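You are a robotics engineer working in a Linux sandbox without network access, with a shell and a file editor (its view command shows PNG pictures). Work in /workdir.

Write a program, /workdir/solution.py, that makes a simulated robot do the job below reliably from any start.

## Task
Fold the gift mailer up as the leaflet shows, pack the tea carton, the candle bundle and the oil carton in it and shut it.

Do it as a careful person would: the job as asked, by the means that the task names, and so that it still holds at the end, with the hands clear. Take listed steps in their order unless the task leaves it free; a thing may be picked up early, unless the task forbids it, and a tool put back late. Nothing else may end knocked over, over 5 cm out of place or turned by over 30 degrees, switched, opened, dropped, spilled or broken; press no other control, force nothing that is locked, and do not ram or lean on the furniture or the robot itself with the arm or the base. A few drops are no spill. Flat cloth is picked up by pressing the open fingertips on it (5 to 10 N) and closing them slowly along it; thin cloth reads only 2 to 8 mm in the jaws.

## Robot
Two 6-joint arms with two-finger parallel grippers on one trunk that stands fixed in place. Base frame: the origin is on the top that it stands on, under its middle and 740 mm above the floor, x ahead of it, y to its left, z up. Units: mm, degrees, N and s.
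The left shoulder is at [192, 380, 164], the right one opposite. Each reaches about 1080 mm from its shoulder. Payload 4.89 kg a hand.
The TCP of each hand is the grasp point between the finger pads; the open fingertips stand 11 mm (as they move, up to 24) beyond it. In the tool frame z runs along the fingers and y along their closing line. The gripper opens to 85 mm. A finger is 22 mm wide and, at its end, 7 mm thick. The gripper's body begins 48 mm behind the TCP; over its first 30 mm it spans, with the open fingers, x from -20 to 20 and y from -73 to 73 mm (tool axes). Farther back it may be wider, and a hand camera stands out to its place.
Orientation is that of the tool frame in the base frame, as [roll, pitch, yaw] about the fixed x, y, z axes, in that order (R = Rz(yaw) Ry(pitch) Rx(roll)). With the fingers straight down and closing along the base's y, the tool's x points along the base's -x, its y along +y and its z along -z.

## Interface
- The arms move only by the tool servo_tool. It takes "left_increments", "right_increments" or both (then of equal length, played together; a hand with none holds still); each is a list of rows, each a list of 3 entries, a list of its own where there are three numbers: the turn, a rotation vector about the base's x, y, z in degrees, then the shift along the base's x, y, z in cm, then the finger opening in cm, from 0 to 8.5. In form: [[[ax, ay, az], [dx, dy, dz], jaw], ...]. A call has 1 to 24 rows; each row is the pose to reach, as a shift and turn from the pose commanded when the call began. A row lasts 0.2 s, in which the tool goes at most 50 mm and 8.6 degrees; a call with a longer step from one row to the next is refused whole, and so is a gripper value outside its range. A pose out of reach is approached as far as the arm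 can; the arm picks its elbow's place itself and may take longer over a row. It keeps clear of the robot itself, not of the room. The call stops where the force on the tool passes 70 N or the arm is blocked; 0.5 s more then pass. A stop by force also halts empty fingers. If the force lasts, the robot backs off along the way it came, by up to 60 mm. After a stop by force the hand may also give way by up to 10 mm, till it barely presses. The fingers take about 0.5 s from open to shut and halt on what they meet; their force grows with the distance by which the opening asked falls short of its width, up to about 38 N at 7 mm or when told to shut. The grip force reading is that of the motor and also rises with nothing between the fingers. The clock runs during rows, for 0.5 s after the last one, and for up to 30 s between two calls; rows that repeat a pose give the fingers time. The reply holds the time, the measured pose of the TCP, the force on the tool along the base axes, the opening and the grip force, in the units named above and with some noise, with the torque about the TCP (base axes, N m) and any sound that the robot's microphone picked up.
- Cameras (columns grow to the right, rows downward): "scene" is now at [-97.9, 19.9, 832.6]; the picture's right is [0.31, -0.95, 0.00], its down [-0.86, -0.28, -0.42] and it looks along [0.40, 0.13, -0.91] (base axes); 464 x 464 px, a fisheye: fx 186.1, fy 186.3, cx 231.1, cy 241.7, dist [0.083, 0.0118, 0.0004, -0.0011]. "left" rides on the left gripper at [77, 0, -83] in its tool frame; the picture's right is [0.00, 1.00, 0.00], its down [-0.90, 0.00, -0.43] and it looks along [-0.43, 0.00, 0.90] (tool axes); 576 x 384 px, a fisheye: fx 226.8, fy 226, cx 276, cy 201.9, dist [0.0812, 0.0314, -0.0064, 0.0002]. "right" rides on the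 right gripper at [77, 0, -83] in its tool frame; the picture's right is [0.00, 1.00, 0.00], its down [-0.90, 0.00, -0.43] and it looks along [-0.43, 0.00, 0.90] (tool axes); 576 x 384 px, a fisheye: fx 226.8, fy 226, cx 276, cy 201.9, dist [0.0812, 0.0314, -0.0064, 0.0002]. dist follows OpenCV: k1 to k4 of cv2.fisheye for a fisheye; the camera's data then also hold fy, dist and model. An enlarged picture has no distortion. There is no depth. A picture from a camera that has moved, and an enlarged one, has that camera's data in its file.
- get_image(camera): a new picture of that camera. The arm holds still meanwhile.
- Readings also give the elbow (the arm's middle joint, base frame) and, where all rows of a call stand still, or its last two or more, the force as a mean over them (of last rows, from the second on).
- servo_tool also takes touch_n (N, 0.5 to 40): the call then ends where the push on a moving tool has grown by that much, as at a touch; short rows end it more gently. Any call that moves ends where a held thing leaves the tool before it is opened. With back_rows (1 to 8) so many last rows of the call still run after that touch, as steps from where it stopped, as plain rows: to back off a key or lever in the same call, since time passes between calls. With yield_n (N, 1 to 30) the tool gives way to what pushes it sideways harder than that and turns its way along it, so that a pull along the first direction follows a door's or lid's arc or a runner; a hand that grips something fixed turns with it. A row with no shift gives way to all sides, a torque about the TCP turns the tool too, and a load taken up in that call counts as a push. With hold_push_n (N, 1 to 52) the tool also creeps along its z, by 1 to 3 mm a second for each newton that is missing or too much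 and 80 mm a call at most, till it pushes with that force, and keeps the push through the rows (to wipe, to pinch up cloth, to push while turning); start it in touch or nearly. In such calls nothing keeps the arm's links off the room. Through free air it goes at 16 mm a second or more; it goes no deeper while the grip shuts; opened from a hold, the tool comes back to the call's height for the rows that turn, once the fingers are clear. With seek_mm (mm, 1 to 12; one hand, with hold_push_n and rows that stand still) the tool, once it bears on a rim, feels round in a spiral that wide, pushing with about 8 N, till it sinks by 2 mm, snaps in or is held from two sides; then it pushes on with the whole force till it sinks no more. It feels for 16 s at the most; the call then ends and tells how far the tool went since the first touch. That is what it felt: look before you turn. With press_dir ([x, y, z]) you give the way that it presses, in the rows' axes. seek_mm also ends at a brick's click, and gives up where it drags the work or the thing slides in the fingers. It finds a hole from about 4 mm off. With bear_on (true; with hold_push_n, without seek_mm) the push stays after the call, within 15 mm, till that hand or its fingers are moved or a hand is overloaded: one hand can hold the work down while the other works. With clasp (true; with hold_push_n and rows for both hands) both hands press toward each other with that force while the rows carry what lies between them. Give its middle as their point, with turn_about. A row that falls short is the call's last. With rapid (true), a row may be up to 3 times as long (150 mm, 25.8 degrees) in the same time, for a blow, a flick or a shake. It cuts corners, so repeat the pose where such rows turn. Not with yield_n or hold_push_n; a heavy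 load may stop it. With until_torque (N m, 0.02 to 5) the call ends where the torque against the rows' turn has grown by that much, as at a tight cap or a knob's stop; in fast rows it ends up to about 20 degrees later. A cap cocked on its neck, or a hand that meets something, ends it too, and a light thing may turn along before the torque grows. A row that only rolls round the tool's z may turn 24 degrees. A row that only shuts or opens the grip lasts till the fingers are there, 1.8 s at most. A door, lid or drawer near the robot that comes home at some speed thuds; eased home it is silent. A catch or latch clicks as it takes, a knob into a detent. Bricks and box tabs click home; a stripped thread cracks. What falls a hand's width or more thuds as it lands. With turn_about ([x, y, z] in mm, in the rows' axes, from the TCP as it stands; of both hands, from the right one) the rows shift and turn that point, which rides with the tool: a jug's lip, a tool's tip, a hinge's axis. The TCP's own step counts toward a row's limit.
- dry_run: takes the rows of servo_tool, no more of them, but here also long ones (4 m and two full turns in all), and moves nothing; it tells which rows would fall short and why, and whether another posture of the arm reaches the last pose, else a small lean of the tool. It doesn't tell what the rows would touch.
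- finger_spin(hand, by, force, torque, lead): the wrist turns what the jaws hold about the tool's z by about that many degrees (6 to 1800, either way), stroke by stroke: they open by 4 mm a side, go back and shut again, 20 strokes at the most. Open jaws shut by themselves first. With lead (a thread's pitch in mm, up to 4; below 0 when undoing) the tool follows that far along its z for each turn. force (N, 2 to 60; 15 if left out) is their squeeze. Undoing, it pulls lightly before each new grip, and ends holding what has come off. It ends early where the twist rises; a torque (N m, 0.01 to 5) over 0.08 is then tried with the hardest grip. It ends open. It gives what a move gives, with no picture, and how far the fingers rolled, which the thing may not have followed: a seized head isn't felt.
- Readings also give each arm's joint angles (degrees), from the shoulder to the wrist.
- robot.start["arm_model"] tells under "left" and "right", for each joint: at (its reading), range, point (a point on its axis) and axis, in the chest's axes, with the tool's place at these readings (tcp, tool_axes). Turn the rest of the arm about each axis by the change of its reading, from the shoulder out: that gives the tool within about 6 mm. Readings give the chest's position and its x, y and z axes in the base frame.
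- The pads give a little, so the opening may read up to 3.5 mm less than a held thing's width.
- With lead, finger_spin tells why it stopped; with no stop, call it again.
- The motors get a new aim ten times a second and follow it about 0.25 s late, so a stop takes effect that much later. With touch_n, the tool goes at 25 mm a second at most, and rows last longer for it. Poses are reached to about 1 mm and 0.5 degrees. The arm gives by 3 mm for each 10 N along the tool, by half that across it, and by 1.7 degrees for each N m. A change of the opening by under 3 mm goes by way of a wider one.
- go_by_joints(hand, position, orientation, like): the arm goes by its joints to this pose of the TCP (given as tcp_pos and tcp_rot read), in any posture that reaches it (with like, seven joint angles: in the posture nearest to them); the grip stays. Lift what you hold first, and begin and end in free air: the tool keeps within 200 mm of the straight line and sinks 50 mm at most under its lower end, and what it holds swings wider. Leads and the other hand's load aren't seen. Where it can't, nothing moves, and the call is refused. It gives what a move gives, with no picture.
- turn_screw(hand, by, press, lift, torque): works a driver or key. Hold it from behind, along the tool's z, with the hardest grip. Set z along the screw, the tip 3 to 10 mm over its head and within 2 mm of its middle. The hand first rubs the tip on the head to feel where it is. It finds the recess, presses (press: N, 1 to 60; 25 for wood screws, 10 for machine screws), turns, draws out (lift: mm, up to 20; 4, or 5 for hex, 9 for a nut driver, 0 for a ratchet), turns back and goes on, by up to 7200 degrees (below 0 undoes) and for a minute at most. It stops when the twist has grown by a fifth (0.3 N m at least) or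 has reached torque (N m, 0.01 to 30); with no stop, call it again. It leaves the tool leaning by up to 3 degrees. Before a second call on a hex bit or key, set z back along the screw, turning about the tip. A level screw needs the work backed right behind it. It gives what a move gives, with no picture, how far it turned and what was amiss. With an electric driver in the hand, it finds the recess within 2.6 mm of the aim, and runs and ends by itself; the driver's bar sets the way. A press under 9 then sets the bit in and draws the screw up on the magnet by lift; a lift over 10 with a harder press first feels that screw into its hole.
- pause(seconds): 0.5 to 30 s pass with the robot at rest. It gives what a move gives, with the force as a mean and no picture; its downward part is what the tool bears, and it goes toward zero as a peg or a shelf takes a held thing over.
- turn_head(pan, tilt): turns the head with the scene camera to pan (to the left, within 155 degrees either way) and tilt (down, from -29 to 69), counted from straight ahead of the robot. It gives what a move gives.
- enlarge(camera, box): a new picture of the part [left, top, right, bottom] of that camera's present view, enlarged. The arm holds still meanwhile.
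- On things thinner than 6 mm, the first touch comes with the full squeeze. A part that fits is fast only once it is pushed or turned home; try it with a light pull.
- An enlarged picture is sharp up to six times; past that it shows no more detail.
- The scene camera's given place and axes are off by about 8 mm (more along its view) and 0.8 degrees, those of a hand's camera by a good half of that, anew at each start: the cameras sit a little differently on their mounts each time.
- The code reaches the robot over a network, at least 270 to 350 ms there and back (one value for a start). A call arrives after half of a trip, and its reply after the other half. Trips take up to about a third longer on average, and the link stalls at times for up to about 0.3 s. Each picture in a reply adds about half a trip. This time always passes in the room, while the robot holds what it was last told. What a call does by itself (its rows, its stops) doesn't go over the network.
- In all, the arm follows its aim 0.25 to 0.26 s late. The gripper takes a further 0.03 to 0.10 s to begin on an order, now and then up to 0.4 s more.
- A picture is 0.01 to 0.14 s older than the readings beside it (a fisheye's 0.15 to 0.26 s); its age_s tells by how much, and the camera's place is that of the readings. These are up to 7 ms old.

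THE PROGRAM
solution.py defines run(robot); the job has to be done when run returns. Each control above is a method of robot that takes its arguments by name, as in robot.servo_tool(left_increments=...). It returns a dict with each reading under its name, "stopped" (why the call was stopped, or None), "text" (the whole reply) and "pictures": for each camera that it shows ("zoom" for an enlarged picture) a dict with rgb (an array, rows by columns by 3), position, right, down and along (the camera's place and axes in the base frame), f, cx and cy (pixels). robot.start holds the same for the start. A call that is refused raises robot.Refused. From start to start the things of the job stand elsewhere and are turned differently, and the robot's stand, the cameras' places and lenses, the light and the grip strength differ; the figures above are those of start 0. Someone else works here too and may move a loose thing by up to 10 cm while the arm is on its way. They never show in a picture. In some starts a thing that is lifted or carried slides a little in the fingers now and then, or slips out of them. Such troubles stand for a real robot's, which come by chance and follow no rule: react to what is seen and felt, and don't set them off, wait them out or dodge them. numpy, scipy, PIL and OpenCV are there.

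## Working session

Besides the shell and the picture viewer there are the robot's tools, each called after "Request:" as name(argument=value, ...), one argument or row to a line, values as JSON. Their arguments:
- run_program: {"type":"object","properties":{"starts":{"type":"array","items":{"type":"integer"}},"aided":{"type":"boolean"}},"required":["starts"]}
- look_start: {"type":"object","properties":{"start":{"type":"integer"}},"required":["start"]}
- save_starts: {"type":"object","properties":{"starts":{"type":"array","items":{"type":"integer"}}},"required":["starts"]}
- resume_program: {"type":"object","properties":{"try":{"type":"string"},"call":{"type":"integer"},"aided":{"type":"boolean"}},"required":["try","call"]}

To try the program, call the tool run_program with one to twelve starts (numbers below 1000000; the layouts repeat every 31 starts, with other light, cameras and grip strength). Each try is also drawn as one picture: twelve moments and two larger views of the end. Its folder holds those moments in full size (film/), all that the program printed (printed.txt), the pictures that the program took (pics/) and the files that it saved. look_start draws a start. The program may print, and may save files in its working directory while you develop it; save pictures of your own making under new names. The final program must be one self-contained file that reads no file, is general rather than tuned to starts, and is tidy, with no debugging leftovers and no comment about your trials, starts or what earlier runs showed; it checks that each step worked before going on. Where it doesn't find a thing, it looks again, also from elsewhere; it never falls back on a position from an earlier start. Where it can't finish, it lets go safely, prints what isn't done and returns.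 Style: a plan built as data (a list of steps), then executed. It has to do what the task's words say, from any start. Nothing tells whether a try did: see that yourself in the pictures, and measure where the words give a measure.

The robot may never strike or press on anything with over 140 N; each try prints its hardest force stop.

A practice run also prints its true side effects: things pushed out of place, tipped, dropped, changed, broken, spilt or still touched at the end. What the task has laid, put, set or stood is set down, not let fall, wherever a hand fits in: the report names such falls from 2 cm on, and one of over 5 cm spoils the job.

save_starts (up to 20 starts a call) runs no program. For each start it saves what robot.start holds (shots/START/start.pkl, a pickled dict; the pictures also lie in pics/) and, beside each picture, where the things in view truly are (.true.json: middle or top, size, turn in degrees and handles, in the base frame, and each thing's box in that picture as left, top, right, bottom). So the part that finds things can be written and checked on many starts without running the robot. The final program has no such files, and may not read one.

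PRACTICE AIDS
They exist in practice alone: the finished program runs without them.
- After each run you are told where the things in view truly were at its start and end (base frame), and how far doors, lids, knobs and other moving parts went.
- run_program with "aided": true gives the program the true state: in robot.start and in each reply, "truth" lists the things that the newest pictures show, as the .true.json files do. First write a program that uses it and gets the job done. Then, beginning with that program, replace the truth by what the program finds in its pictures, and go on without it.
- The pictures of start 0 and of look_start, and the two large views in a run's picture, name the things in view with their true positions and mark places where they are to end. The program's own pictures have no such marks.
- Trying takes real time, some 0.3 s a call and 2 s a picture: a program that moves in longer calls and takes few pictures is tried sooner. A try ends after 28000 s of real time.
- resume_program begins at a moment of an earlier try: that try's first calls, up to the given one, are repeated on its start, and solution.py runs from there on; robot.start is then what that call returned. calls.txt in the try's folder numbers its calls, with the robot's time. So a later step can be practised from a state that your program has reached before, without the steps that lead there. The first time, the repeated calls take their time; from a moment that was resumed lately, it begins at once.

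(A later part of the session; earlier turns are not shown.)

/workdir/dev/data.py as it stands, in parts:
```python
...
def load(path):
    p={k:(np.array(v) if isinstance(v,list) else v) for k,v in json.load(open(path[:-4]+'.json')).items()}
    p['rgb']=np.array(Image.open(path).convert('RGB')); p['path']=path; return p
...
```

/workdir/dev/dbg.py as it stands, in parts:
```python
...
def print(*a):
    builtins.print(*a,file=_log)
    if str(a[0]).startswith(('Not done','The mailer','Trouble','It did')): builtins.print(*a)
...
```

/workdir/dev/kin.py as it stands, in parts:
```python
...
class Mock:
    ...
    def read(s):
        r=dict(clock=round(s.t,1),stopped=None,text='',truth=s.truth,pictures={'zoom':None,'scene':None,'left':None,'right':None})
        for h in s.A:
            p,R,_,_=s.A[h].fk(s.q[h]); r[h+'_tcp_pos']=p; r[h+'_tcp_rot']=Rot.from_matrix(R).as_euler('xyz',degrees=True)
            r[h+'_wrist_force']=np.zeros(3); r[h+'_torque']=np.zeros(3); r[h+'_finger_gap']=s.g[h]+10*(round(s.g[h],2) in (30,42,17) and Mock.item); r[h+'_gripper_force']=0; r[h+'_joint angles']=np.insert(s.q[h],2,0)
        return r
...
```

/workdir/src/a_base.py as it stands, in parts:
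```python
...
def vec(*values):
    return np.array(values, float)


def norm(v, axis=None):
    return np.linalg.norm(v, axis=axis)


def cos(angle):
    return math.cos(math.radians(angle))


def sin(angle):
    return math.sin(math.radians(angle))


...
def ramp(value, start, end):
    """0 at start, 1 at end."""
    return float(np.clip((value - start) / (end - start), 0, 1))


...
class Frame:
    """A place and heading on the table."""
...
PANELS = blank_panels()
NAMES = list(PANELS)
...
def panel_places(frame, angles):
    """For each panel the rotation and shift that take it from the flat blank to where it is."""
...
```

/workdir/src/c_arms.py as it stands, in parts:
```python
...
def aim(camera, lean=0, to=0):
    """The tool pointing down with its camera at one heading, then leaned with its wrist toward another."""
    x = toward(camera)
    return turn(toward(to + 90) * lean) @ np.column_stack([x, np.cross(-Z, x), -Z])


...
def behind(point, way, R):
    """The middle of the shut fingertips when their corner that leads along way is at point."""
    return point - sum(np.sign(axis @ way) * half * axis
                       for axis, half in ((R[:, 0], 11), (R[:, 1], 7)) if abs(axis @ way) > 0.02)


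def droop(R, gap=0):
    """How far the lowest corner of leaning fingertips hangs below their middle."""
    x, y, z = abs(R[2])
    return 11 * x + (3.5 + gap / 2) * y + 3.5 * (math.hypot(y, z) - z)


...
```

```bash
cd /workdir; cat src/b_see.py; cat mock.py
```

```text
# ---------------------------------------------------------------- pictures

def blur(image, sigma):
    return cv2.GaussianBlur(image, (0, 0), sigma)


def sample(image, pixels):
    """The image's values at these pixels, and 0 outside it."""
    grid = pixels.reshape(-1, pixels.shape[-2], 2).astype(np.float32)
    values = cv2.remap(image, grid[..., 0], grid[..., 1], cv2.INTER_LINEAR)
    return values.reshape(pixels.shape[:-1] + image.shape[2:])


class View:
    """A picture with its camera; fix is the shift and turn that correct the camera's given place."""

    def __init__(self, picture, fix=np.zeros(6)):
        self.picture, self.rgb = picture, np.asarray(picture['rgb'], np.float32)
        self.correct(fix)

    def correct(self, fix):
        axes = np.array([self.picture[name] for name in ('right', 'down', 'along')], float).T
        self.eye, self.axes = np.array(self.picture['position']) + axes @ fix[:3], axes @ turn(fix[3:])
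        return self

    def pixels(self, points):
        camera = self.picture
        x, y, z = np.moveaxis((points - self.eye) @ self.axes, -1, 0)
        if camera.get('model') == 'fisheye':
            radius = np.hypot(x, y) + 1e-9
            angle = np.arctan2(radius, z)
            scale = angle * np.polyval([*camera['dist'][::-1], 1], angle ** 2) / radius
        else:
            scale = 1 / np.maximum(z, 1e-3)
        return np.stack([camera['cx'] + camera['f'] * x * scale,
                         camera['cy'] + camera.get('fy', camera['f']) * y * scale], -1)

    def from_above(self, xs, ys, z):
        """A grid of points at this height, and the logarithms of the colours seen there."""
        grid = np.stack(np.meshgrid(xs, ys, [z], indexing='ij'), -1)[:, :, 0]
        return grid, np.log(sample(blur(self.rgb, 0.6), self.pixels(grid)) + 8)

    def sort_colours(self):
        """Card is less saturated than wood; what is not brown at all is robot or goods, and tells nothing."""
        logs = np.log(blur(self.rgb, 0.6) + 8)
        self.light, self.tint = logs[..., 1], logs[..., 2] - logs[..., 0]
        wood = np.percentile(self.tint[self.rgb[..., 0] > 40], 25)
        foreign = (self.tint > wood + 0.66) | (logs[..., 1] > logs[..., 0])
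        foreign = cv2.morphologyEx(foreign.astype(np.uint8), cv2.MORPH_OPEN, np.ones((4, 4)))
        self.open = 1 - cv2.dilate(foreign, np.ones((5, 5))).astype(np.float32)
        return self


def fingertips_seen(view, tip, R):
    """Where the shut fingertips at tip show in the picture, as a point beside the expected one, or None."""
    ray = (tip - view.eye) / norm(tip - view.eye)
    ahead = R[:, 2] - ray * (ray @ R[:, 2])
    ahead /= norm(ahead)
    across = np.cross(ray, ahead)
    steps = np.arange(-50, 50.1, 0.25)
    grid = tip + steps[:, None, None] * ahead + steps[:, None] * across
    brown = sample(view.rgb[..., 0] - view.rgb[..., 2], view.pixels(grid))
    grey = (brown < 0.45 * np.percentile(brown, 70)).astype(np.uint8)
    count, labels, stats, _ = cv2.connectedComponentsWithStats(cv2.morphologyEx(grey, cv2.MORPH_OPEN, np.ones((9, 9))))
    if count < 2:
        return None
    hand = labels == 1 + stats[1:, cv2.CC_STAT_AREA].argmax()
    end = steps[hand.sum(1) > 20][-1:]
    if not len(end) or abs(end[0]) > 38:
        return None
    rows = hand[(steps > end - 18) & (steps < end - 8)]
    low, high = steps[rows.argmax(1)], steps[::-1][rows[:, ::-1].argmax(1)]
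    if not 11 < np.mean(high - low) < 36:
        return None
    corner = norm(vec(9, 6) * (ahead @ R[:, :2]))
    return tip + ahead * (end[0] - corner) + across * np.mean(low + high) / 2


def camera_fix(sightings):
    """The correction of a camera that best explains where it saw known points: (view, point, pixel)."""
    def misfit(fix):
        errors = [(view.correct(fix).pixels(point) - pixel) * norm(point - view.eye) / view.picture['f']
                  for view, point, pixel in sightings]
        return np.concatenate(errors + [fix / (6, 6, 9, 0.6, 0.6, 0.6) * 0.5])

    result = least_squares(misfit, least_squares(misfit, np.zeros(6), loss='soft_l1').x, loss='cauchy', f_scale=1.5)
    return result.x, norm(result.fun[:-6].reshape(-1, 2), 1)


class Shape:
    """The mailer in one pose, as one view should show it."""

    def __init__(self, view, frame, angles):
        self.frame, self.angles = frame, angles
        self.places = panel_places(frame, angles)
        R, t = (np.array(column)[MARK_PANEL] for column in zip(*self.places.values()))
        points = np.einsum('nij,nj->ni', R, MARK_PLACE) + t
        self.points = points + R[..., 2] * np.sign(np.sum((view.eye - points) * R[..., 2], 1))[:, None] * CARD / 2
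        self.ways = np.einsum('nij,nj->ni', R, MARK_WAY)
        self.pixels = view.pixels(self.points)
        along = view.pixels(self.points + self.ways) - self.pixels
        self.scale = norm(along, 1) + 1e-9
        self.along = along / self.scale[:, None]
        self.across = self.along[:, ::-1] * (1, -1)
        beside = np.cross(self.points - view.eye, self.ways)
        beside /= norm(beside, 1)[:, None] + 1e-9
        self.beside = beside * np.sign(np.sum((view.pixels(self.points + beside) - self.pixels) * self.across, 1))[:, None]
        here, before, after = np.split(self.depths(view.eye, np.vstack(
            [self.points, self.points - 4 * self.beside, self.points + 4 * self.beside])), 3)
        self.shown = (here > 0.994) & (self.scale > 0.3 * self.scale.max())
        self.rim = np.isfinite(after) * 1. - np.isfinite(before)

    def depths(self, eye, points):
        """How far along the way from the eye to each point the first panel is met, as a share of that way."""
        nearest = np.full(len(points), np.inf)
        for name, (R, t) in self.places.items():
            start, rays = (eye - t) @ R, (points - eye) @ R
            share = -start[2] / np.where(abs(rays[:, 2]) < 1e-6, 1e-6, rays[:, 2])
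            corners = np.array(PANELS[name].outline)
            sides = np.roll(corners, -1, 0) - corners
            to = start[:2] + rays[:, None, :2] * share[:, None, None] - corners
            inside = (sides[:, 0] * to[..., 1] - sides[:, 1] * to[..., 0] > -norm(sides, 1)).all(1)
            nearest = np.where(inside, np.minimum(nearest, share), nearest)
        return nearest

    def evidence(self, view, offsets):
        """For each mark and each offset across it (in pixels): how much the picture shows that edge there,
        how much it shows any edge, both from 0 to 1, and whether nothing hides the spot."""
        spread = np.linspace(-5, 5, 5)[:, None] * self.scale[:, None, None, None] * self.along[:, None, None]
        grid = self.pixels[:, None, None] + offsets[:, None, None] * self.across[:, None, None] + spread
        grid = grid.reshape(len(grid), -1, 2)

        def profile(image, shift=0.):
            return sample(image, grid + shift * self.across[:, None]).reshape(len(grid), -1, 5).mean(-1)

        def strength(value, half):
            return value ** 2 / (value ** 2 + half ** 2)

        before, after = profile(view.light, -2), profile(view.light, 2)
        line = np.maximum(0, (before + after) / 2 - profile(view.light))
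        edge = strength(np.hypot(0.5 * (after - before), 1.5 * line), 0.06)
        rim = strength(np.maximum(0, (profile(view.tint, 1.2) - profile(view.tint, -1.2)) * self.rim[:, None]), 0.13)
        known = (profile(view.open) > 0.99) * self.shown[:, None]
        return np.where(self.rim[:, None] != 0, 0.75 * rim + 0.25 * edge, edge), edge, known

    def merit(self, view):
        """For each mark how much it speaks for this pose (above 0) or against it."""
        seen, edge, known = self.evidence(view, vec(-1, 0, 1))
        return (np.maximum(seen, 0.7 * edge).max(1) - 0.33) * known.all(1) * np.where(self.rim != 0, 1, 0.6)

    def trust(self, view):
        """The share of the edges that the picture shows where they should be."""
        merit = self.merit(view)
        return np.sum(merit > 0) / (np.count_nonzero(merit) + 3)

    def motions(self):
        """How each mark moves with x, y, yaw and each hinge angle."""
        columns = [np.tile(axis, (len(self.points), 1)) for axis in (X, Y)]
        columns.append(np.cross(Z, self.points - self.frame.c) * math.radians(1))
        for name, hangs in zip(NAMES[1:], MARK_HANGS[1:]):
            (R, t), panel = self.places[name], PANELS[name]
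            arms = self.points - t - R @ toward(panel.heading) * panel.hinge
            columns.append(np.cross(R @ toward(panel.heading - 90), arms) * hangs[:, None] * math.radians(1))
        return np.stack(columns, -1)


def fit_shape(view, frame, angles):
    """Draw the mailer's edges onto those in the picture; creased hinges may give a little."""
    start = np.r_[frame.row, [angles[name] for name in NAMES[1:]]]
    stiffness = 1 / np.r_[15, 15, 8, np.where(start[3:], 4, 0.7)] ** 2
    state = start.copy()
    for blur_px in (5, 4, 3, 2, 1.4, 1, 1, 0):
        shape = Shape(view, Frame(*state[:3]), dict(zip(NAMES[1:], state[3:])))
        if not blur_px:
            return shape
        offsets = np.linspace(-3.2, 3.2, 25) * blur_px
        seen, _, known = shape.evidence(view, offsets)
        per_mm = np.sum((view.pixels(shape.points + shape.beside) - shape.pixels) * shape.across, 1)
        slopes = np.einsum('ni,nij->nj', shape.beside, shape.motions()) * per_mm[:, None]
        change = np.zeros(len(state))
        for _ in range(4):
            odds = seen ** 3 * known * np.exp(-0.5 * ((offsets - (slopes @ change)[:, None]) / blur_px) ** 2)
            total = odds.sum(1) + 1e-9
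            weights = total / (total + 1 / blur_px) * np.where(shape.rim != 0, 1, 0.4) / (1 + blur_px ** 2)
            normal = slopes.T @ (slopes * weights[:, None]) + np.diag(stiffness)
            change = np.linalg.solve(normal, slopes.T @ (weights * (odds @ offsets) / total) + stiffness * (start - state))
        state += change


def search_shape(view, frame, angles, xs, ys, yaws, count=4):
    """The few places among these where the mailer's outline fits best."""
    step = xs[1] - xs[0]
    shape = Shape(view, frame, angles)
    slope = np.dstack([cv2.Sobel(view.tint, cv2.CV_32F, *order) / 8 for order in ((1, 0), (0, 1))])
    slope *= (view.open / (norm(slope, 2) + 0.05))[..., None]
    slope = blur(slope, max(0.7, 0.6 * step * np.median(shape.scale)))
    shifts = np.stack(np.meshgrid(xs, ys, [0.], indexing='ij'), -1).reshape(-1, 1, 3)
    found = []
    for yaw in yaws:
        shape = Shape(view, Frame(*frame.c[:2], yaw), angles)
        use = np.flatnonzero(shape.shown * shape.rim)
        use = use[::1 + len(use) // 100]
        pixels = view.pixels(shape.points[use] - frame.c + shifts)
        inward = view.pixels((shape.points + shape.beside * shape.rim[:, None])[use] - frame.c + shifts) - pixels
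        scores = (np.sum(sample(slope, pixels) * inward, -1) / (norm(inward, -1) + 1e-9)).mean(1)
        found += [(scores[i], Frame(*shifts[i, 0, :2], yaw)) for i in np.argsort(-scores)[:count]]
    best = []
    for _, place in sorted(found, key=lambda item: -item[0]):
        if len(best) < count and not any(place.near(other, 25, 12) for other in best):
            best.append(place)
    return best


class Clutter:
    """Where the blank may not go: the leaflet, the walls, and round the given points of the goods."""
    CELLS = np.arange(-900, 901, 5.)

    def __init__(self, view, goods):
        grid, logs = view.from_above(self.CELLS, self.CELLS, 0)
        x, y = grid[..., 0], grid[..., 1]
        tones = logs - logs[..., :1] * (0, 1, 1)
        light, greener, bluer = np.moveaxis(tones - np.percentile(tones[(abs(x - 220) < 100) & (abs(y) < 350)], 20, 0), -1, 0)
        pale = np.maximum(0, greener).astype(np.float32) * (light > -0.7)
        paper = (cv2.morphologyEx(pale, cv2.MORPH_TOPHAT, np.ones((25, 25))) > 0.078) & (bluer > 0.24)
        off_robot = ((x > 370) | (x < -60) & (abs(y) > 60)) & (abs(y) < 440)
        blocked = (paper & off_robot).astype(np.uint8)
        for operation, size in ((cv2.MORPH_OPEN, 2), (cv2.MORPH_CLOSE, 25), (cv2.MORPH_OPEN, 9)):
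            blocked = cv2.morphologyEx(blocked, operation, np.ones((size, size)))
        for outline in cv2.findContours(blocked, cv2.RETR_EXTERNAL, cv2.CHAIN_APPROX_SIMPLE)[0]:
            cv2.fillConvexPoly(blocked, cv2.convexHull(outline), 1)
        if len(goods):
            board = cv2.convexHull(np.rint(goods[:, 1::-1] / 5 + 180).astype(np.int32))
            cv2.polylines(cv2.fillConvexPoly(blocked, board, 1), [board], True, 1, 10)
        self.room = 5 * (cv2.distanceTransform(1 - blocked, cv2.DIST_L2, 5)
                         - cv2.distanceTransform(blocked, cv2.DIST_L2, 5))

    def clearance(self, points):
        """The least distance to it of each row of points x + iy."""
        i, j = (np.clip(np.rint(part / 5).astype(int) + 180, 0, 360) for part in (points.real, points.imag))
        return self.room[i, j].min(-1)


def green(red, green, blue):
    return green - np.maximum(red, blue) > 0.14


def purple(red, green, blue):
    return (blue - green > 0.2) & (red - green > 0.07)


def yellow(red, green, blue):
    brown = red - blue > 0.3
    return (2 * green - red - blue > np.median((2 * green - red - blue)[brown]) + 0.36) & (red > green)


def with_glare(patch, logs):
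    """A patch of colour together with the pale print and glare that adjoin it."""
    near, tint = cv2.dilate(patch, np.ones((25, 25))) > 0, logs[..., 2] - logs[..., 0]
    ring = near & (patch == 0)
    pale = near & (tint > np.median(tint[ring]) + 0.3) & (logs[..., 0] > np.median(logs[ring, 0]) - 0.15)
    labels = cv2.connectedComponents(cv2.morphologyEx(patch | pale, cv2.MORPH_OPEN, np.ones((3, 3))))[1]
    return np.isin(labels, labels[(patch > 0) & (labels > 0)])


def find_item(view, item, middle, half, ground):
    """Where an item lies on the ground within half of middle, and by how many mm its outline is off; or None."""
    level = ground + item.size[2] / 2
    span = np.arange(-half, half, 1.25)
    grid, logs = view.from_above(middle[0] + span, middle[1] + span, level)
    mask = cv2.morphologyEx(item.colour(*np.moveaxis(logs, -1, 0)).astype(np.uint8), cv2.MORPH_OPEN, np.ones((4, 4)))
    count, labels = cv2.connectedComponents(cv2.dilate(mask, np.ones((item.bridge, item.bridge))))
    ways = np.array([toward(angle)[:2] for angle in range(0, 360, 10)])
    signs = np.array([(a, b, c) for a in (-1, 1) for b in (-1, 1) for c in (-1, 1)])
    found = []
    for label in range(1, count):
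        patch = mask * (labels == label)
        if not 0.15 < patch.sum() * 1.25 ** 2 / (item.size[0] * item.size[1]) < 2.5:
            continue
        points = grid[with_glare(patch, logs)][:, :2]
        centre, sides, angle = cv2.minAreaRect(points.astype(np.float32))
        extents = (points @ ways.T).max(0)

        def misfit(state):
            corners = Frame(*state[:3])(signs * item.size * (0.5, 0.5, item.edges) + Z * level) - view.eye
            seen = view.eye + corners * (level - view.eye[2]) / corners[:, 2:]
            return np.r_[(seen[:, :2] @ ways.T).max(0) + state[3] - extents, state[3]]

        result = least_squares(misfit, [*centre, angle + 90 * (sides[0] < sides[1]), 0], loss='soft_l1')
        found.append((Frame(*result.x[:3]), math.sqrt(np.mean(result.fun ** 2))))
    return min(found, key=lambda item: item[1], default=None)
import sys,os,json,glob,inspect,types; sys.path.insert(0,'/workdir/dev')
from kin import *
S=types.ModuleType('S'); exec(''.join(open(f).read() for f in sorted(glob.glob('/workdir/src/*.py'))),S.__dict__)
n=int(sys.argv[1]); st=pickle.load(open(f'/workdir/shots/{n}/start.pkl','rb'))
q={h:np.array(st[h+'_joint angles'])[[0,1,3,4,5,6]] for h in ('left','right')}
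T={t['name']:t for c in ('scene','left','right') for t in json.load(open(f'/workdir/shots/{n}/pics/000_{c}.true.json'))['things']}
fr=lambda t:S.Frame(*t['centre'][:2],t['yaw']); B=fr(T['gift mailer']); Mock.flip=B.c[1]<0; Mock.item=False; Mock.Refused=KeyError
Mock.leaf={22:(-295,125,400),6:(-413,7,458),24:(-415,5,435)}.get(n)
Mock.where=staticmethod(lambda:'/'.join([f.function for f in inspect.stack() if f.filename=='<string>' and f.function not in('call','play','go','<lambda>','run','carry_out')][::-1]))
m=Mock(q,[])
def look(self,states=({},)):
    if self.box is None: self.box=B
    self.angles.update(states[-1]); return states[-1]
S.Job.look=look; S.Job.look_round=lambda s,pan=0:setattr(s,'wide',S.View(st['pictures']['scene'])); S.Job.view=S.Job.close_view=lambda *a:None
S.fingertips_seen=lambda *a:None; S.camera_fix=lambda s:(np.zeros(6),np.zeros(8))
S.find_item=lambda v,it,c,*a:(fr(T[it.name]),1.) if abs(fr(T[it.name]).c[1]-c[1])<400 else (S.Frame(*(S.Job.me.box(it.place.c))[:2],it.place.yaw-90),1.)
init=S.Job.__init__
def i2(s,r): init(s,r); S.Job.me=s
S.Job.__init__=i2
class C(S.Clutter):
    def __init__(s,v,goods):
        x,y=np.meshgrid(s.CELLS,s.CELLS,indexing='ij'); import cv2
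        b=((x>Mock.leaf[2])&(y>Mock.leaf[0])&(y<Mock.leaf[1]) if Mock.flip else (x<min(-85,S.world(B.row,S.CORNERS).real.min()-20))&(y>150)).astype(np.uint8)
        h=cv2.convexHull(np.rint(goods[:,1::-1]/5+180).astype(np.int32)); cv2.polylines(cv2.fillConvexPoly(b,h,1),[h],True,1,10)
        s.room=5*(cv2.distanceTransform(1-b,2,5)-cv2.distanceTransform(b,2,5))
S.Clutter=C
inc=S.Hand.increment
def inc2(s,tcp,R,gap):
    d=(tcp-s.tcp)*(1,1,0); s.f=40*S.Z-(0 if "push" in Mock.where().split("/") else 10)*d/(np.linalg.norm(d)+1e-9); return inc(s,tcp,R,gap)
S.Hand.increment=inc2; S.Hand.force=property(lambda s:s.f)
pp=S.plan_push
def p2(*a):
    r=pp(*a); print('push',*r); return r
S.plan_push=p2
pk=S.pick
def pk2(*a): Mock.item=True; return pk(*a)
S.pick=pk2
if len(sys.argv)>2: exec(sys.argv[2])
S.run(m); print('t',round(m.t))
```

```bash
cd /workdir; ls; ls shots/22 shots/22/pics; ls runs | tail -8; cat shots/22/pics/*scene*.true.json | python3 -c "
import json,sys
d=json.load(sys.stdin)
for t in (d if isinstance(d,list) else d.get('things',d)):
    if 'gift mailer ' not in t['name']: print(t)"
```

```text
__pycache__
dev
lay.py
lg.sh
mk.sh
mm.sh
mock.py
p.sh
pics
runs
sheet.py
shots
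solution.py
src
start0
shots/22:
pics
start.pkl

shots/22/pics:
000_left.json
000_left.png
000_left.true.json
000_right.json
000_right.png
000_right.true.json
000_scene.json
000_scene.png
000_scene.true.json
069_start27
070_start5
071_start27
072_start27
073_start0
073_start17
073_start27
073_start9
{'name': 'gift mailer', 'centre': [36.0, -175.0, 2.0], 'size': [196.0, 123.0, 3.0], 'yaw': -80.0, 'tilt': 0, 'foot_top_z': [0.0, 3.0], 'box': [237, 264, 288, 305]}
{'name': 'tea carton', 'centre': [418.0, -441.0, 18.0], 'size': [104.0, 52.0, 19.0], 'yaw': -87.0, 'tilt': 0, 'foot_top_z': [8.0, 27.0], 'box': [278, 199, 299, 213]}
{'name': 'candle bundle', 'centre': [258.0, -443.0, 18.0], 'size': [110.0, 40.0, 21.0], 'yaw': -92.0, 'tilt': 0, 'foot_top_z': [8.0, 29.0], 'box': [289, 226, 303, 235]}
{'name': 'oil carton', 'centre': [338.0, -442.0, 20.0], 'size': [78.0, 27.0, 24.0], 'yaw': -87.0, 'tilt': 0, 'foot_top_z': [8.0, 32.0], 'box': [286, 212, 300, 222]}
{'name': 'mailer leaflet', 'centre': [500.0, -85.0, 133.0], 'size': [420.0, 193.0, 265.0], 'yaw': -88.0, 'tilt': 0, 'foot_top_z': [0.0, 265.0], 'box': [170, 156, 264, 229]}
```

```bash
cd /workdir; ls pics | head -50; cat dev/kin.py; for s in 22 24 6; do Q=12 python3 mock.py $s 2>&1 | tail -30; done
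```

```text
a.png
b.png
fl.png
fl2.png
m.png
t1.png
t2.png
tA.png
tB.png
import numpy as np, pickle
from scipy.spatial.transform import Rotation as Rot
_st=pickle.load(open('/workdir/shots/0/start.pkl','rb'))
def _r(a,t):
    K=np.array([[0,-a[2],a[1]],[a[2],0,-a[0]],[-a[1],a[0],0]]); return np.eye(3)+np.sin(t)*K+(1-np.cos(t))*K@K
class Arm:
    def __init__(s,h):
        m=_st['arm_model'][h]; I=[0,1,3,4,5,6]
        s.at=np.array(m['at'])[I]; s.rng=np.array(m['range'])[I]; s.pt=np.array(m['point'])[I]+[0,0,164]
        s.ax=np.array(m['axis'])[I]; s.ax/=np.linalg.norm(s.ax,axis=1)[:,None]
        s.tcp=np.array(m['tcp'])+[0,0,164]; s.R0=np.array(m['tool_axes']).T
    def fk(s,q):
        R=np.eye(3); t=np.zeros(3); P=[];A=[]
        for i in range(6):
            P.append(R@s.pt[i]+t); A.append(R@s.ax[i])
            Ri=_r(s.ax[i],np.radians(q[i]-s.at[i])); t=t+R@(s.pt[i]-Ri@s.pt[i]); R=R@Ri
        return R@s.tcp+t,R@s.R0,np.array(P),np.array(A)
    def ik(s,p,R,q):
        q=np.array(q,float)
        for it in range(60):
            p1,R1,P,A=s.fk(q); e=np.r_[p-p1,300*Rot.from_matrix(R@R1.T).as_rotvec()]
            if np.linalg.norm(e)<0.05: break
            J=np.vstack([np.cross(A,p1-P).T,300*A.T])
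            d=np.degrees(J.T@np.linalg.solve(J@J.T+25*np.eye(6),e)); q+=d*min(1,15/np.abs(d).max())
        return q,np.linalg.norm(e)
    def caps(s,q):
        p,R,P,A=s.fk(q); z=R[:,2]
        w1=P[3]
        return {'sh':(P[0],P[1],62),'up':(P[1],P[2],55),'el':(P[2],P[2]+(P[3]-P[2])@A[2]*A[2],55),'fo':(P[2]+(P[3]-P[2])@A[2]*A[2],P[3],45),'w1':(P[3],P[4],45),'w2':(P[4],P[5],45),'w3':(P[5],p-z*110,42),'palm':(p-z*65-R[:,1]*50,p-z*65+R[:,1]*50,22),'cam':(p-z*83+R[:,0]*77,p-z*100+R[:,0]*40,22),'fin':(p-z*50,p+z*12,12)}
def segd(a,b,c,d):
    t=np.linspace(0,1,15)[:,None]; P=a+(b-a)*t; e=d-c
    f=np.clip((P-c)@e/max(e@e,1e-9),0,1)[:,None]; return np.linalg.norm(P-c-f*e,axis=1).min()
MAST=[(np.array([0,0,0.]),np.array([0,0,120.]),48),(np.array([0,0,120.]),np.array([-110,0,830.]),25)]
class Mock:
    """kinematics only"""
    class Refused(Exception): pass
    flip=False; quiet=float(__import__('os').environ.get('Q',0))
    def __init__(s,q,truth,gap=(85,0),verbose=True):
        s.A={h:Arm(h) for h in('left','right')}; s.q={h:np.array(v,float) for h,v in q.items()}; s.g=dict(zip(('left','right'),gap)); s.t=0; s.truth=truth; s.n=0
        s.start=s.read()
    def read(s):
        r=dict(clock=round(s.t,1),stopped=None,text='',truth=s.truth,pictures={'zoom':None,'scene':None,'left':None,'right':None})
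        for h in s.A:
            p,R,_,_=s.A[h].fk(s.q[h]); r[h+'_tcp_pos']=p; r[h+'_tcp_rot']=Rot.from_matrix(R).as_euler('xyz',degrees=True)
            r[h+'_wrist_force']=np.zeros(3); r[h+'_torque']=np.zeros(3); r[h+'_finger_gap']=s.g[h]+10*(round(s.g[h],2) in (30,42,17) and Mock.item); r[h+'_gripper_force']=0; r[h+'_joint angles']=np.insert(s.q[h],2,0)
        return r
    def servo_tool(s,**k):
        rows={h:k[h+'_increments'] for h in s.A if h+'_increments' in k}; s.n+=1
        base={h:s.A[h].fk(s.q[h])[:2] for h in rows}; bad={}
        def note(k,v):
            if k not in bad or v<bad[k]: bad[k]=v
        for i in range(len(next(iter(rows.values())))):
            for h,rw in rows.items():
                a,d,g=rw[i]; q,e=s.A[h].ik(base[h][0]+10*np.array(d),Rot.from_rotvec(a,degrees=True).as_matrix()@base[h][1],s.q[h])
                if e>1: note(h+' unreachable',-e)
                if np.abs(q-s.q[h]).max()>25: note(h+' fast joint',-np.abs(q-s.q[h]).max())
                m=np.minimum(q-s.A[h].rng[:,0],s.A[h].rng[:,1]-q)
                if q[2]>154: note(h+' elbow',159-q[2])
                if m.min()<4: note(f'{h} joint{m.argmin()}',m.min())
                if min(abs(q[4]),180-abs(q[4]))<12: note(h+' wrist singular',abs(q[4]))
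                s.q[h]=q; s.g[h]=g*10
            C={h:s.A[h].caps(s.q[h]) for h in s.A}
            for a,ca in C['left'].items():
                for b,cb in C['right'].items():
                    d=segd(ca[0],ca[1],cb[0],cb[1])-ca[2]-cb[2]
                    if d<(15 if a in('palm','cam','fin','w3') and b in('palm','cam','fin','w3') else 40): note(f'L.{a}-R.{b}',d)
            for h in rows:
                for a,ca in C[h].items():
                    for mm in MAST:
                        d=segd(ca[0],ca[1],mm[0],mm[1])-ca[2]-mm[2]
                        if d<25: note(f'{h}.{a}-mast',d)
                    d=min(ca[0][2],ca[1][2])-ca[2]
                    if d<5 and a!='fin': note(f'{h}.{a}-table',d)
                    if s.flip:
                        P=ca[0]+(ca[1]-ca[0])*np.linspace(0,1,6)[:,None]
                        for y0,y1,x0 in (Mock.leaf,):
                            t=np.clip(((P[:,0]-x0)*0.58+P[:,2]*0.81),0,326); Q=np.c_[x0+t*0.58,np.clip(P[:,1],y0,y1),t*0.81]
                            d=np.linalg.norm(P-Q,axis=1).min()-ca[2]
                            if d<20: note(f'{h}.{a}-leaflet',d)
                        if P[:,0].max()+ca[2]>700: note(f'{h}.{a}-frontwall',720-P[:,0].max()-ca[2])
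                    elif min(ca[0][0],ca[1][0])-ca[2]<-280: note(f'{h}.{a}-wall',min(ca[0][0],ca[1][0])-ca[2])
                    if a in('w2','w3','palm','cam','fin'):
                        for b in('sh','up'):
                            cb=C[h][b]; d=segd(ca[0],ca[1],cb[0],cb[1])-ca[2]-cb[2]
                            if d<70: note(f"{h}.{a}-own {b}",d)
            s.t+=0.2
        s.t+=0.9
        if Mock.quiet: bad={k:v for k,v in bad.items() if v<(2 if 'elbow' in k or 'joint' in k else Mock.quiet)}
        if bad and Mock.quiet: print(f'   !! {s.n} {Mock.where()}:',', '.join(f'{k} {v:.0f}' for k,v in sorted(bad.items(),key=lambda x:x[1])[:3]))
        elif bad: print(f'   !! call {s.n}:',', '.join(f'{k} {v:.0f}' for k,v in bad.items()),{h:np.round(s.q[h]).tolist() for h in rows})
        return dict(s.read(),stopped=None)
    def get_image(s,**k): return s.read()
    def enlarge(s,**k): return s.read()
    def turn_head(s,**k): return s.read()
    def pause(s,**k): s.t+=k['seconds']; return s.read()
push right (-152-92j) 0 128.0
   !! 139 fold_ear: right.palm-leaflet -21, right.cam-leaflet -21, right.w3-leaflet -1
   !! 140 fold_ear: right.cam-leaflet -8, right.palm-leaflet 1
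   !! 159 fold_ear: left.palm-leaflet 6
   !! 171 swing_side/lift_edge/lower: left elbow 2
   !! 172 swing_side/lift_edge: left elbow 1
   !! 173 swing_side/lift_edge/press/shift: left elbow 1
   !! 174 swing_side/lift_edge/press/shift: left elbow 1
   !! 181 raise_side/square_walls: left.palm-leaflet -16, left.w3-leaflet -7, left.w2-leaflet -3
   !! 182 raise_side/square_walls: left.palm-leaflet -16, left.w3-leaflet -7, left.w2-leaflet -3
   !! 185 raise_side: left elbow 0
   !! 186 roll_side: left elbow 1
   !! 211 swing_side/lift_edge/lower: right elbow 2
   !! 212 swing_side/lift_edge: right elbow 1
   !! 213 swing_side/lift_edge/press/shift: right elbow 1
   !! 214 swing_side/lift_edge/press/shift: right elbow 1
   !! 221 raise_side: right elbow 0
   !! 222 roll_side: right elbow 1
   !! 241 put_in/pick: right.cam-own sh 0, right.cam-own up 7
   !! 242 put_in/pick: right.cam-own sh -0, right elbow -0, right.cam-own up 7
   !! 243 put_in/pick: right elbow 0, right.cam-own sh 6
   !! 244 put_in/put_aside/shift: right.cam-own sh 0, right elbow 2, right.cam-own up 7
   !! 245 put_in/put_aside: right.cam-own sh 2, right.cam-own up 9
   !! 252 put_in/pick: right.cam-own sh 0, right.cam-own up 7
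   !! 253 put_in/pick: right.cam-own sh -0, right elbow -0, right.cam-own up 7
   !! 254 put_in/pick: right elbow 0, right.cam-own sh 6
   !! 255 put_in/shift: right.cam-own sh 0, right elbow 2, right.cam-own up 7
   !! 256 put_in: right.cam-own sh 4, right.cam-own up 11
The mailer is folded, packed and shut.
t 976
push right (146+200j) 180 320.0
push right (70-128j) 90 288.0
push left (70-128j) 90 192.0
   !! 129 fold_ear: right.palm-leaflet -21, right.cam-leaflet -21, right.w3-leaflet -1
   !! 130 fold_ear: right.cam-leaflet -8, right.palm-leaflet 1
The mailer is folded, packed and shut.
t 936
push right (152+92j) 180 224.0
push right (205-56j) 90 256.0
push left (70-128j) 90 256.0
   !! 125 fold_ear: right.cam-leaflet -21, right.palm-leaflet -10
   !! 126 fold_ear: right.cam-leaflet 7
The mailer is folded, packed and shut.
t 910
```

```bash
cd /workdir; cat dev/ed.py; cat > dev/col.py <<'E'
import sys,glob,types,numpy as np; sys.path.insert(0,'/workdir/dev')
from scipy.spatial import cKDTree
S=types.ModuleType('S'); exec(''.join(open(f).read() for f in sorted(glob.glob('/workdir/src/*.py'))),S.__dict__)
from matplotlib.path import Path
E
python3 -c "import matplotlib" ; cat > dev/col.py <<'E'
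import sys,glob,types,numpy as np,cv2; sys.path.insert(0,'/workdir/dev')
from scipy.spatial import cKDTree
S=types.ModuleType('S'); exec(''.join(open(f).read() for f in sorted(glob.glob('/workdir/src/*.py'))),S.__dict__)
def grip(g=0):
    P=[]
    for h in np.arange(0,135,3.):
        y=np.interp(h,[0,19,37,44,51,72,89,110,134],[g/2+7.5,g/2+7.5,g/2+13,g/2+27,g/2+31,g/4+45,66,60,42]); x=np.interp(h,[0,44,60,72,102,134],[11,11,18,20,20,40])
        for t in np.linspace(-1,1,max(3,int(y/2))): P+=[(x,t*y,-h),(-x,t*y,-h)]
        for t in np.linspace(-1,1,max(3,int(x/2))): P+=[(t*x,y,-h),(t*x,-y,-h)]
    for h in np.arange(134,320,6.):
        for a in range(0,360,10): P.append((43*S.cos(a),43*S.sin(a),-h))
    for a in range(0,360,20):
        for b in range(-80,81,20): P.append((77+20*S.cos(a)*S.cos(b),20*S.sin(a)*S.cos(b),-112+20*S.sin(b)))
    return np.array(P)
G=grip()
def cloud(angles,names):
    a=dict.fromkeys(S.NAMES[1:],0); a.update(angles); pl=S.panel_places(S.Frame(0,0,0),a); out=[]
    for n in names:
        o=np.array(S.PANELS[n].outline,np.float32); lo,hi=o.min(0),o.max(0)
        p=np.array([(u,v,0) for u in np.linspace(lo[0],hi[0],int((hi[0]-lo[0])/2)+2) for v in np.linspace(lo[1],hi[1],int((hi[1]-lo[1])/2)+2) if cv2.pointPolygonTest(o,(float(u),float(v)),True)>-0.3])
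        out.append(p@pl[n][0].T+pl[n][1])
    return cKDTree(np.vstack(out))
def clear(tip,R,tree,foot=145,hmin=0):
    P=(G@R.T+tip)
    return tree.query(P[G[:,2]<=-hmin])[0].min()-1.5, ((foot-P[:,1])*0.81+P[:,2]*0.58).min(), P[G[:,2]<-30,2].min()
E
cat > /tmp/a.py <<'E'
exec(open('/workdir/dev/col.py').read())
from functools import partial
X,Y,Z=np.eye(3); vec=S.vec
A={'back':80,'lid':-30,'tuck':6,'right back ear':82,'front':83}
T=cloud(A,['lid','tuck','right wing'])
print('now'); R=S.aim(-40,52,50)
for p in [(240,110,70),(175,120,22),(110,115,22),(72,85,38),(70,61,42)]:
    print(p,np.round(clear(S.behind(vec(*p),Z*.5-Y,R),R,T)))
res=[]
for to in range(10,61,5):
  for lean in range(45,76,5):
    for cam in (-90,-60,-30,0,180):
      R=S.aim(to+cam,lean,to)
      for z in (30,36,42):
        c=np.array([clear(S.behind(vec(*p),Z*.5-Y,R),R,T) for p in [(110,84,z-5),(78,80,z),(78,61,z)]]).min(0)
        res.append((min(c[0],c[1]-5,c[2]-3),to,lean,cam,z,c.round().tolist()))
for r in sorted(res,reverse=True)[:25]: print(r)
E
python3 /tmp/a.py
```

```text
def sub(f,*pairs):
    f='/workdir/'+f; s=open(f).read()
    for a,b in zip(pairs[::2],pairs[1::2]):
        assert s.count(a)>=1,(f,a); s=s.replace(a,b)
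    open(f,'w').write(s)
def cut(f,a,b,new):
    f='/workdir/'+f; s=open(f).read(); i=s.index(a); j=s.index(b,i) if b else len(s); open(f,'w').write(s[:i]+new+s[j:])
now
(240, 110, 70) [ 87. -26.  68.]
(175, 120, 22) [ 45. -62.  20.]
(110, 115, 22) [ 11. -58.  20.]
(72, 85, 38) [ -1. -25.  36.]
(70, 61, 42) [-1. -3. 40.]
(np.float64(4.834942180889917), 10, 60, 180, 42, [5.0, 10.0, 34.0])
(np.float64(3.435889565660089), 10, 55, 180, 36, [3.0, 12.0, 32.0])
(np.float64(3.24799127475886), 10, 55, 180, 30, [8.0, 8.0, 26.0])
(np.float64(1.771966436293276), 10, 60, 180, 36, [9.0, 7.0, 28.0])
(np.float64(1.5273568050012436), 15, 55, 180, 36, [2.0, 7.0, 32.0])
(np.float64(0.31583772372535535), 10, 65, 180, 42, [10.0, 5.0, 31.0])
(np.float64(0.23128701205097357), 15, 55, 0, 36, [2.0, 7.0, 3.0])
(np.float64(0.23128701205097357), 10, 55, 0, 36, [3.0, 12.0, 3.0])
(np.float64(-0.08234912595770538), 15, 60, 180, 42, [4.0, 5.0, 34.0])
(np.float64(-0.34213952446171003), 10, 55, 180, 42, [-0.0, 15.0, 38.0])
(np.float64(-0.34213952446171003), 10, 55, 0, 42, [-0.0, 15.0, 9.0])
(np.float64(-0.6774254227673958), 15, 55, 0, 42, [-1.0, 10.0, 9.0])
(np.float64(-0.6774254227674068), 15, 55, 180, 42, [-1.0, 10.0, 38.0])
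(np.float64(-0.7623219610548193), 10, 50, 180, 36, [-1.0, 17.0, 35.0])
(np.float64(-0.7623219610548193), 10, 50, 0, 36, [-1.0, 17.0, 16.0])
(np.float64(-0.7836087242806311), 10, 65, -30, 42, [-1.0, 9.0, 10.0])
(np.float64(-0.8251688719076907), 15, 50, 0, 30, [-1.0, 8.0, 10.0])
(np.float64(-0.8251688719077002), 15, 50, 180, 30, [-1.0, 8.0, 29.0])
(np.float64(-0.8524957830575223), 10, 50, -30, 42, [-1.0, 24.0, 43.0])
(np.float64(-0.8696355661723408), 25, 45, 180, 42, [-1.0, 12.0, 45.0])
(np.float64(-0.8696355661723408), 25, 45, 0, 42, [-1.0, 8.0, 34.0])
(np.float64(-0.886095523479502), 10, 55, -60, 30, [-1.0, 7.0, 21.0])
(np.float64(-0.9151084377098057), 10, 55, -30, 30, [-1.0, 12.0, 20.0])
(np.float64(-0.9223731252665887), 15, 45, 180, 36, [-1.0, 17.0, 39.0])
(np.float64(-0.9223731252665887), 15, 45, 0, 36, [-1.0, 17.0, 28.0])Traceback (most recent call last):
  File "<string>", line 1, in <module>
    import matplotlib
ModuleNotFoundError: No module named 'matplotlib'
```

```bash
cd /workdir; Q=12 python3 mock.py 22 "
sq=S.square_walls
def s2(job,side):
    print(side,job.box.row)
    go=S.Hand.go
    def g(h,*keys,**k):
        for key in keys:
            go(h,key,**k); c=m.A[h.name].caps(m.q[h.name]); print(key.tip.round(),{n:[np.round(x).tolist() for x in c[n][:2]] for n in ('palm','w2')})
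    S.Hand.go=g; sq(job,side); S.Hand.go=go
S.square_walls=s2" | grep -A14 "^left"
```

```text
left [260.   0. -90.]
[380. 234.  64.] {'palm': [[410.0, 260.0, 159.0], [458.0, 299.0, 80.0]], 'w2': [[475.0, 357.0, 302.0], [480.0, 318.0, 167.0]]}
[390. 169.  16.] {'palm': [[420.0, 195.0, 111.0], [468.0, 234.0, 32.0]], 'w2': [[481.0, 301.0, 251.0], [490.0, 253.0, 119.0]]}
   !! 183 raise_side/s2/square_walls/g: left.fin-leaflet 4, left.w3-leaflet 5, left.palm-leaflet 5
[385. 104.  16.] {'palm': [[415.0, 130.0, 111.0], [463.0, 169.0, 32.0]], 'w2': [[472.0, 246.0, 247.0], [485.0, 188.0, 119.0]]}
   !! 184 raise_side/s2/square_walls/g: left.palm-leaflet -16, left.w3-leaflet -7, left.w2-leaflet -3
[355.  66.  32.] {'palm': [[385.0, 92.0, 127.0], [433.0, 131.0, 48.0]], 'w2': [[440.0, 215.0, 260.0], [455.0, 150.0, 135.0]]}
   !! 185 raise_side/s2/square_walls/g: left.palm-leaflet -14, left.w2-leaflet 0, left.w3-leaflet 1
[331.  64.  36.] {'palm': [[361.0, 90.0, 131.0], [409.0, 129.0, 52.0]], 'w2': [[415.0, 214.0, 263.0], [431.0, 148.0, 139.0]]}
   !! 186 raise_side/s2/square_walls/g: left.palm-leaflet -16, left.w3-leaflet -3, left.w2-leaflet -3
[355.  66.  32.] {'palm': [[385.0, 92.0, 127.0], [433.0, 131.0, 48.0]], 'w2': [[440.0, 215.0, 259.0], [455.0, 150.0, 135.0]]}
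   !! 187 raise_side/s2/square_walls/g: left.w3-leaflet -7, left.palm-leaflet -5, left.w2-leaflet 2
[385. 104.  16.] {'palm': [[415.0, 130.0, 111.0], [463.0, 169.0, 32.0]], 'w2': [[472.0, 246.0, 247.0], [485.0, 188.0, 119.0]]}
   !! 188 raise_side/s2/square_walls/g: left.fin-leaflet 8
[390. 169.  16.] {'palm': [[420.0, 195.0, 111.0], [468.0, 234.0, 32.0]], 'w2': [[480.0, 301.0, 251.0], [490.0, 253.0, 119.0]]}
```

```bash
cd /workdir; cat > /tmp/a.py <<'E'
exec(open('/workdir/dev/col.py').read())
X,Y,Z=np.eye(3); vec=S.vec
A={'back':80,'lid':-30,'tuck':6,'right back ear':82,'front':83,'right outer':36,'right inner':26}
T=cloud(A,['lid','tuck','right wing']); W=cloud(A,['right outer','right top','right inner'])
def leaf(P,foot=148,edge=130):
    t=np.clip((P[:,1]-foot)*0.58+P[:,2]*0.81,0,326); Q=np.c_[np.minimum(P[:,0],edge),foot+t*0.58,t*0.81]
    d=np.linalg.norm(P-Q,axis=1); inside=((foot-P[:,1])*0.81+P[:,2]*0.58<0)&(P[:,0]<edge)
    return np.where(inside,-d,d).min()
def ev(R,path):
    o=[]
    for p in path:
        P=G@R.T+S.behind(vec(*p),Z*.5-Y,R); o.append((T.query(P)[0].min()-1.5,W.query(P)[0].min()-1.5,leaf(P),P[G[:,2]<-30,2].min()))
    return np.array(o)
print(ev(S.aim(-40,52,50),[(240,110,70),(175,120,22),(110,115,22),(72,85,38),(70,61,42)]).round())
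res=[]
for to in range(20,51,5):
  for lean in range(45,70,5):
    for cam in (-90,-70,-50,180):
      R=S.aim(to+cam,lean,to)
      for z in (30,38):
       for u in (80,86):
        c=ev(R,[(120,90,z-8),(u,78,z),(u,61,z)]).min(0)
        res.append((round(min(c[0]+2,c[1],c[2]-5,c[3]-5),1),to,lean,cam,z,u,c.round().tolist()))
for r in sorted(res,reverse=True)[:20]: print(*r)
E
python3 /tmp/a.py
```

```text
[[ 87.  78. 110.  68.]
 [ 45.  62.  36.  20.]
 [ 11.  51.  -8.  20.]
 [ -1.  37. -16.  36.]
 [ -1.  14.   6.  40.]]
1.3 20 55 -50 38 86 [-1.0, 11.0, 22.0, 31.0]
1.2 40 45 -50 38 86 [-1.0, 26.0, 10.0, 43.0]
1.2 35 50 180 38 80 [-1.0, 2.0, 9.0, 34.0]
1.2 20 65 -50 38 86 [-1.0, 2.0, 18.0, 12.0]
1.2 20 65 -50 38 80 [-1.0, 1.0, 13.0, 12.0]
1.1 40 55 -90 30 86 [-1.0, 3.0, 9.0, 14.0]
1.1 30 55 -70 38 86 [-1.0, 9.0, 15.0, 23.0]
1.0 35 55 -70 38 86 [-1.0, 13.0, 7.0, 23.0]
1.0 35 45 -50 38 86 [-1.0, 18.0, 13.0, 43.0]
1.0 30 45 -50 38 86 [-1.0, 11.0, 16.0, 43.0]
1.0 30 45 -50 38 80 [-1.0, 8.0, 16.0, 43.0]
1.0 25 60 -50 38 80 [-1.0, 12.0, 6.0, 22.0]
1.0 25 60 -70 38 86 [-1.0, 15.0, 20.0, 13.0]
1.0 25 55 -50 30 86 [-1.0, 11.0, 10.0, 23.0]
1.0 25 55 -50 30 80 [-1.0, 12.0, 6.0, 23.0]
1.0 25 50 -50 30 80 [-1.0, 13.0, 9.0, 30.0]
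1.0 20 55 -50 38 80 [-1.0, 11.0, 18.0, 31.0]
0.9 40 60 -90 38 86 [-1.0, 7.0, 9.0, 12.0]
0.9 35 60 -90 38 86 [-1.0, 2.0, 16.0, 12.0]
0.9 35 50 -50 38 86 [-1.0, 24.0, 7.0, 38.0]
```

```bash
cd /workdir; cat > /tmp/a.py <<'E'
exec(open('/workdir/dev/col.py').read())
X,Y,Z=np.eye(3); vec=S.vec
def clouds(back): 
    return [cloud({'back':back,'lid':-30+d},['lid','tuck','right wing']) for d in range(0,42,3)]
TT={80:clouds(80),90:clouds(90)}
W=cloud({'right outer':36,'right inner':26},['right outer','right top','right inner'])
def leaf(P,foot=148,edge=130):
    t=np.clip((P[:,1]-foot)*0.58+P[:,2]*0.81,0,326); Q=np.c_[np.minimum(P[:,0],edge),foot+t*0.58,t*0.81]
    d=np.linalg.norm(P-Q,axis=1); inside=((foot-P[:,1])*0.81+P[:,2]*0.58<0)&(P[:,0]<edge)
    return np.where(inside,-d,d).min()
def ev(R,path):
    o=[]
    for p in path:
        P=G@R.T+S.behind(vec(*p),Z*.5-Y,R); Q=P[(P[:,0]<152)]
        pen=next((3*i for i,T in enumerate(TT[90 if p[1]<65 else 80]) if T.query(Q,distance_upper_bound=3)[0].min()>2.5),45) if len(Q) else 0
        o.append((-pen,W.query(P,distance_upper_bound=60)[0].min()-1.5,leaf(P),P[G[:,2]<-30,2].min()))
    return np.array(o)
print(ev(S.aim(-40,52,50),[(240,110,70),(175,120,22),(110,115,22),(72,85,38),(70,61,42)]).round())
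res=[]
for to in range(20,51,5):
  for lean in range(50,70,5):
    for cam in (-90,-70,-50):
      R=S.aim(to+cam,lean,to)
      for z in (30,38):
       for u in (84,):
        c=ev(R,[(120,88,z-10),(u,78,z-4),(u,61,z)]).min(0)
        res.append((round(min(c[0]+12,c[1],c[2]-3,c[3]-5),1),to,lean,cam,z,u,c.round().tolist()))
for r in sorted(res,reverse=True)[:20]: print(*r)
E
python3 /tmp/a.py
```

```text
[[  0.  inf 110.  68.]
 [  0.  inf  36.  20.]
 [  0.  51.  -8.  20.]
 [-18.  37. -16.  36.]
 [-18.  14.   6.  40.]]
-3.0 40 60 -90 30 84 [-15.0, 9.0, 2.0, 2.0]
-4.0 45 60 -90 38 84 [-15.0, 13.0, -1.0, 10.0]
-4.9 40 65 -90 38 84 [-12.0, 12.0, 2.0, 0.0]
-4.9 35 65 -90 38 84 [-15.0, 8.0, 9.0, 0.0]
-6.0 45 55 -90 30 84 [-18.0, 9.0, -1.0, 12.0]
-6.0 40 60 -90 38 84 [-18.0, 6.0, 6.0, 10.0]
-6.0 35 60 -90 30 84 [-18.0, 4.0, 9.0, 2.0]
-8.6 45 60 -90 30 84 [-12.0, 15.0, -6.0, 2.0]
-9.0 45 55 -90 38 84 [-21.0, 7.0, 1.0, 20.0]
-9.0 40 55 -90 30 84 [-21.0, 1.0, 6.0, 12.0]
-9.0 35 60 -90 38 84 [-21.0, 0.0, 13.0, 10.0]
-9.0 30 65 -90 38 84 [-21.0, 6.0, 16.0, 0.0]
-9.0 30 60 -90 30 84 [-21.0, 2.0, 16.0, 2.0]
-11.3 45 65 -90 38 84 [-9.0, 19.0, -8.0, 0.0]
-11.7 35 65 -70 30 84 [-18.0, 20.0, -7.0, -7.0]
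-11.7 30 65 -70 30 84 [-21.0, 19.0, 4.0, -7.0]
-12.0 50 50 -90 38 84 [-24.0, 10.0, -5.0, 30.0]
-12.0 45 50 -90 30 84 [-24.0, 2.0, 1.0, 22.0]
-12.0 40 55 -90 38 84 [-24.0, 1.0, 9.0, 20.0]
-12.0 35 65 -70 38 84 [-24.0, 24.0, -3.0, 1.0]
```

```bash
cd /workdir; cat >> /tmp/a.py <<'E'
E
python3 - <<'E'
s=open('/tmp/a.py').read(); s=s[:s.index('print(ev(')]
s+='''
for to,lean in((38,56),(35,58),(40,55)):
  print(to,lean,ev(S.aim(to-90,lean,to),[(240,100,70),(175,100,28),(150,96,28),(120,90,28),(100,84,31),(82,79,34),(80,61,38)]).round().T,sep='\\n')
print('ear')
TL=cloud({'back':86,'lid':-30,'tuck':6},['lid','tuck','right wing']); TE=cloud({'back':86,'right back ear':-48},['right back ear'])
for skew in (25,8,0):
  def pose(angle):
    low=S.ramp(angle,60,-40); return S.aim(skew*low,28+17*low,skew*low)
  def key(angle,z,clear=0,radius=45):
    along,onward=vec(S.cos(angle),-S.sin(angle),0),vec(-S.sin(angle),-S.cos(angle),0); R=pose(angle)
    tip=S.behind(vec(94,61.5,0)+along*radius-onward*(1.5+clear),onward,R); return vec(*tip[:2],z+S.droop(R)),R
  print(skew)
  for a in [(0,70,0,100),(-40,12,0,95),(-42,8,12,80),(-42,7,10,50),(-30,7),(-15,7),(0,7),(15,9)]:
    t,R=key(*a); P=G@R.T+t; print(a,t.round(),round(TL.query(P)[0].min()),round(TE.query(P)[0].min()),round(leaf(P,148,999)),round(P[G[:,2]<-30,2].min()))
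'''
open('/tmp/b.py','w').write(s)
E
python3 /tmp/b.py
```

```text
38
56
[[  0.   0.   0.  -3. -18. -24. -18.]
 [ inf  43.  32.  27.  26.  12.  -0.]
 [116.  48.  36.  28.  17.   9.  21.]
 [ 60.  18.  18.  18.  21.  24.  28.]]
35
58
[[  0.   0.   0.   0. -18. -24. -18.]
 [ inf  43.  32.  27.  24.   9.  -1.]
 [117.  49.  36.  30.  19.  12.  24.]
 [ 56.  14.  14.  14.  17.  20.  24.]]
40
55
[[  0.   0.   0.  -6. -18. -24. -18.]
 [ inf  43.  32.  27.  27.  15.  -1.]
 [116.  48.  36.  26.  15.   7.  18.]
 [ 62.  20.  20.  20.  23.  26.  30.]]
ear
25
(0, 70, 0, 100) [201.  72.  77.] 57 74 74 96
(-40, 12, 0, 95) [156. 127.  20.] 66 22 -22 25
(-42, 8, 12, 80) [134. 128.  16.] 53 12 -26 21
(-42, 7, 10, 50) [113. 107.  15.] 31 1 -9 20
(-30, 7) [122.  89.  15.] 30 0 13 23
(-15, 7) [143.  84.  14.] 41 12 23 29
(0, 7) [146.  72.  14.] 38 21 37 33
(15, 9) [145.  60.  15.] 33 29 53 36
8
(0, 70, 0, 100) [202.  71.  77.] 60 76 83 96
(-40, 12, 0, 95) [157. 130.  20.] 61 23 -6 25
(-42, 8, 12, 80) [136. 131.  16.] 46 16 -10 21
(-42, 7, 10, 50) [115. 109.  15.] 29 0 7 20
(-30, 7) [123.  91.  15.] 31 0 24 23
(-15, 7) [128.  81.  14.] 31 2 36 29
(0, 7) [147.  71.  14.] 42 23 47 33
(15, 9) [146.  59.  15.] 37 30 60 36
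0
(0, 70, 0, 100) [194.  70.  77.] 53 70 89 96
(-40, 12, 0, 95) [158. 131.  20.] 58 24 1 25
(-42, 8, 12, 80) [137. 132.  16.] 43 18 -3 21
(-42, 7, 10, 50) [116. 111.  15.] 28 0 14 20
(-30, 7) [124.  92.  15.] 32 0 30 23
(-15, 7) [129.  82.  14.] 32 2 41 29
(0, 7) [139.  70.  14.] 37 17 52 33
(15, 9) [147.  58.  15.] 39 31 64 36
```

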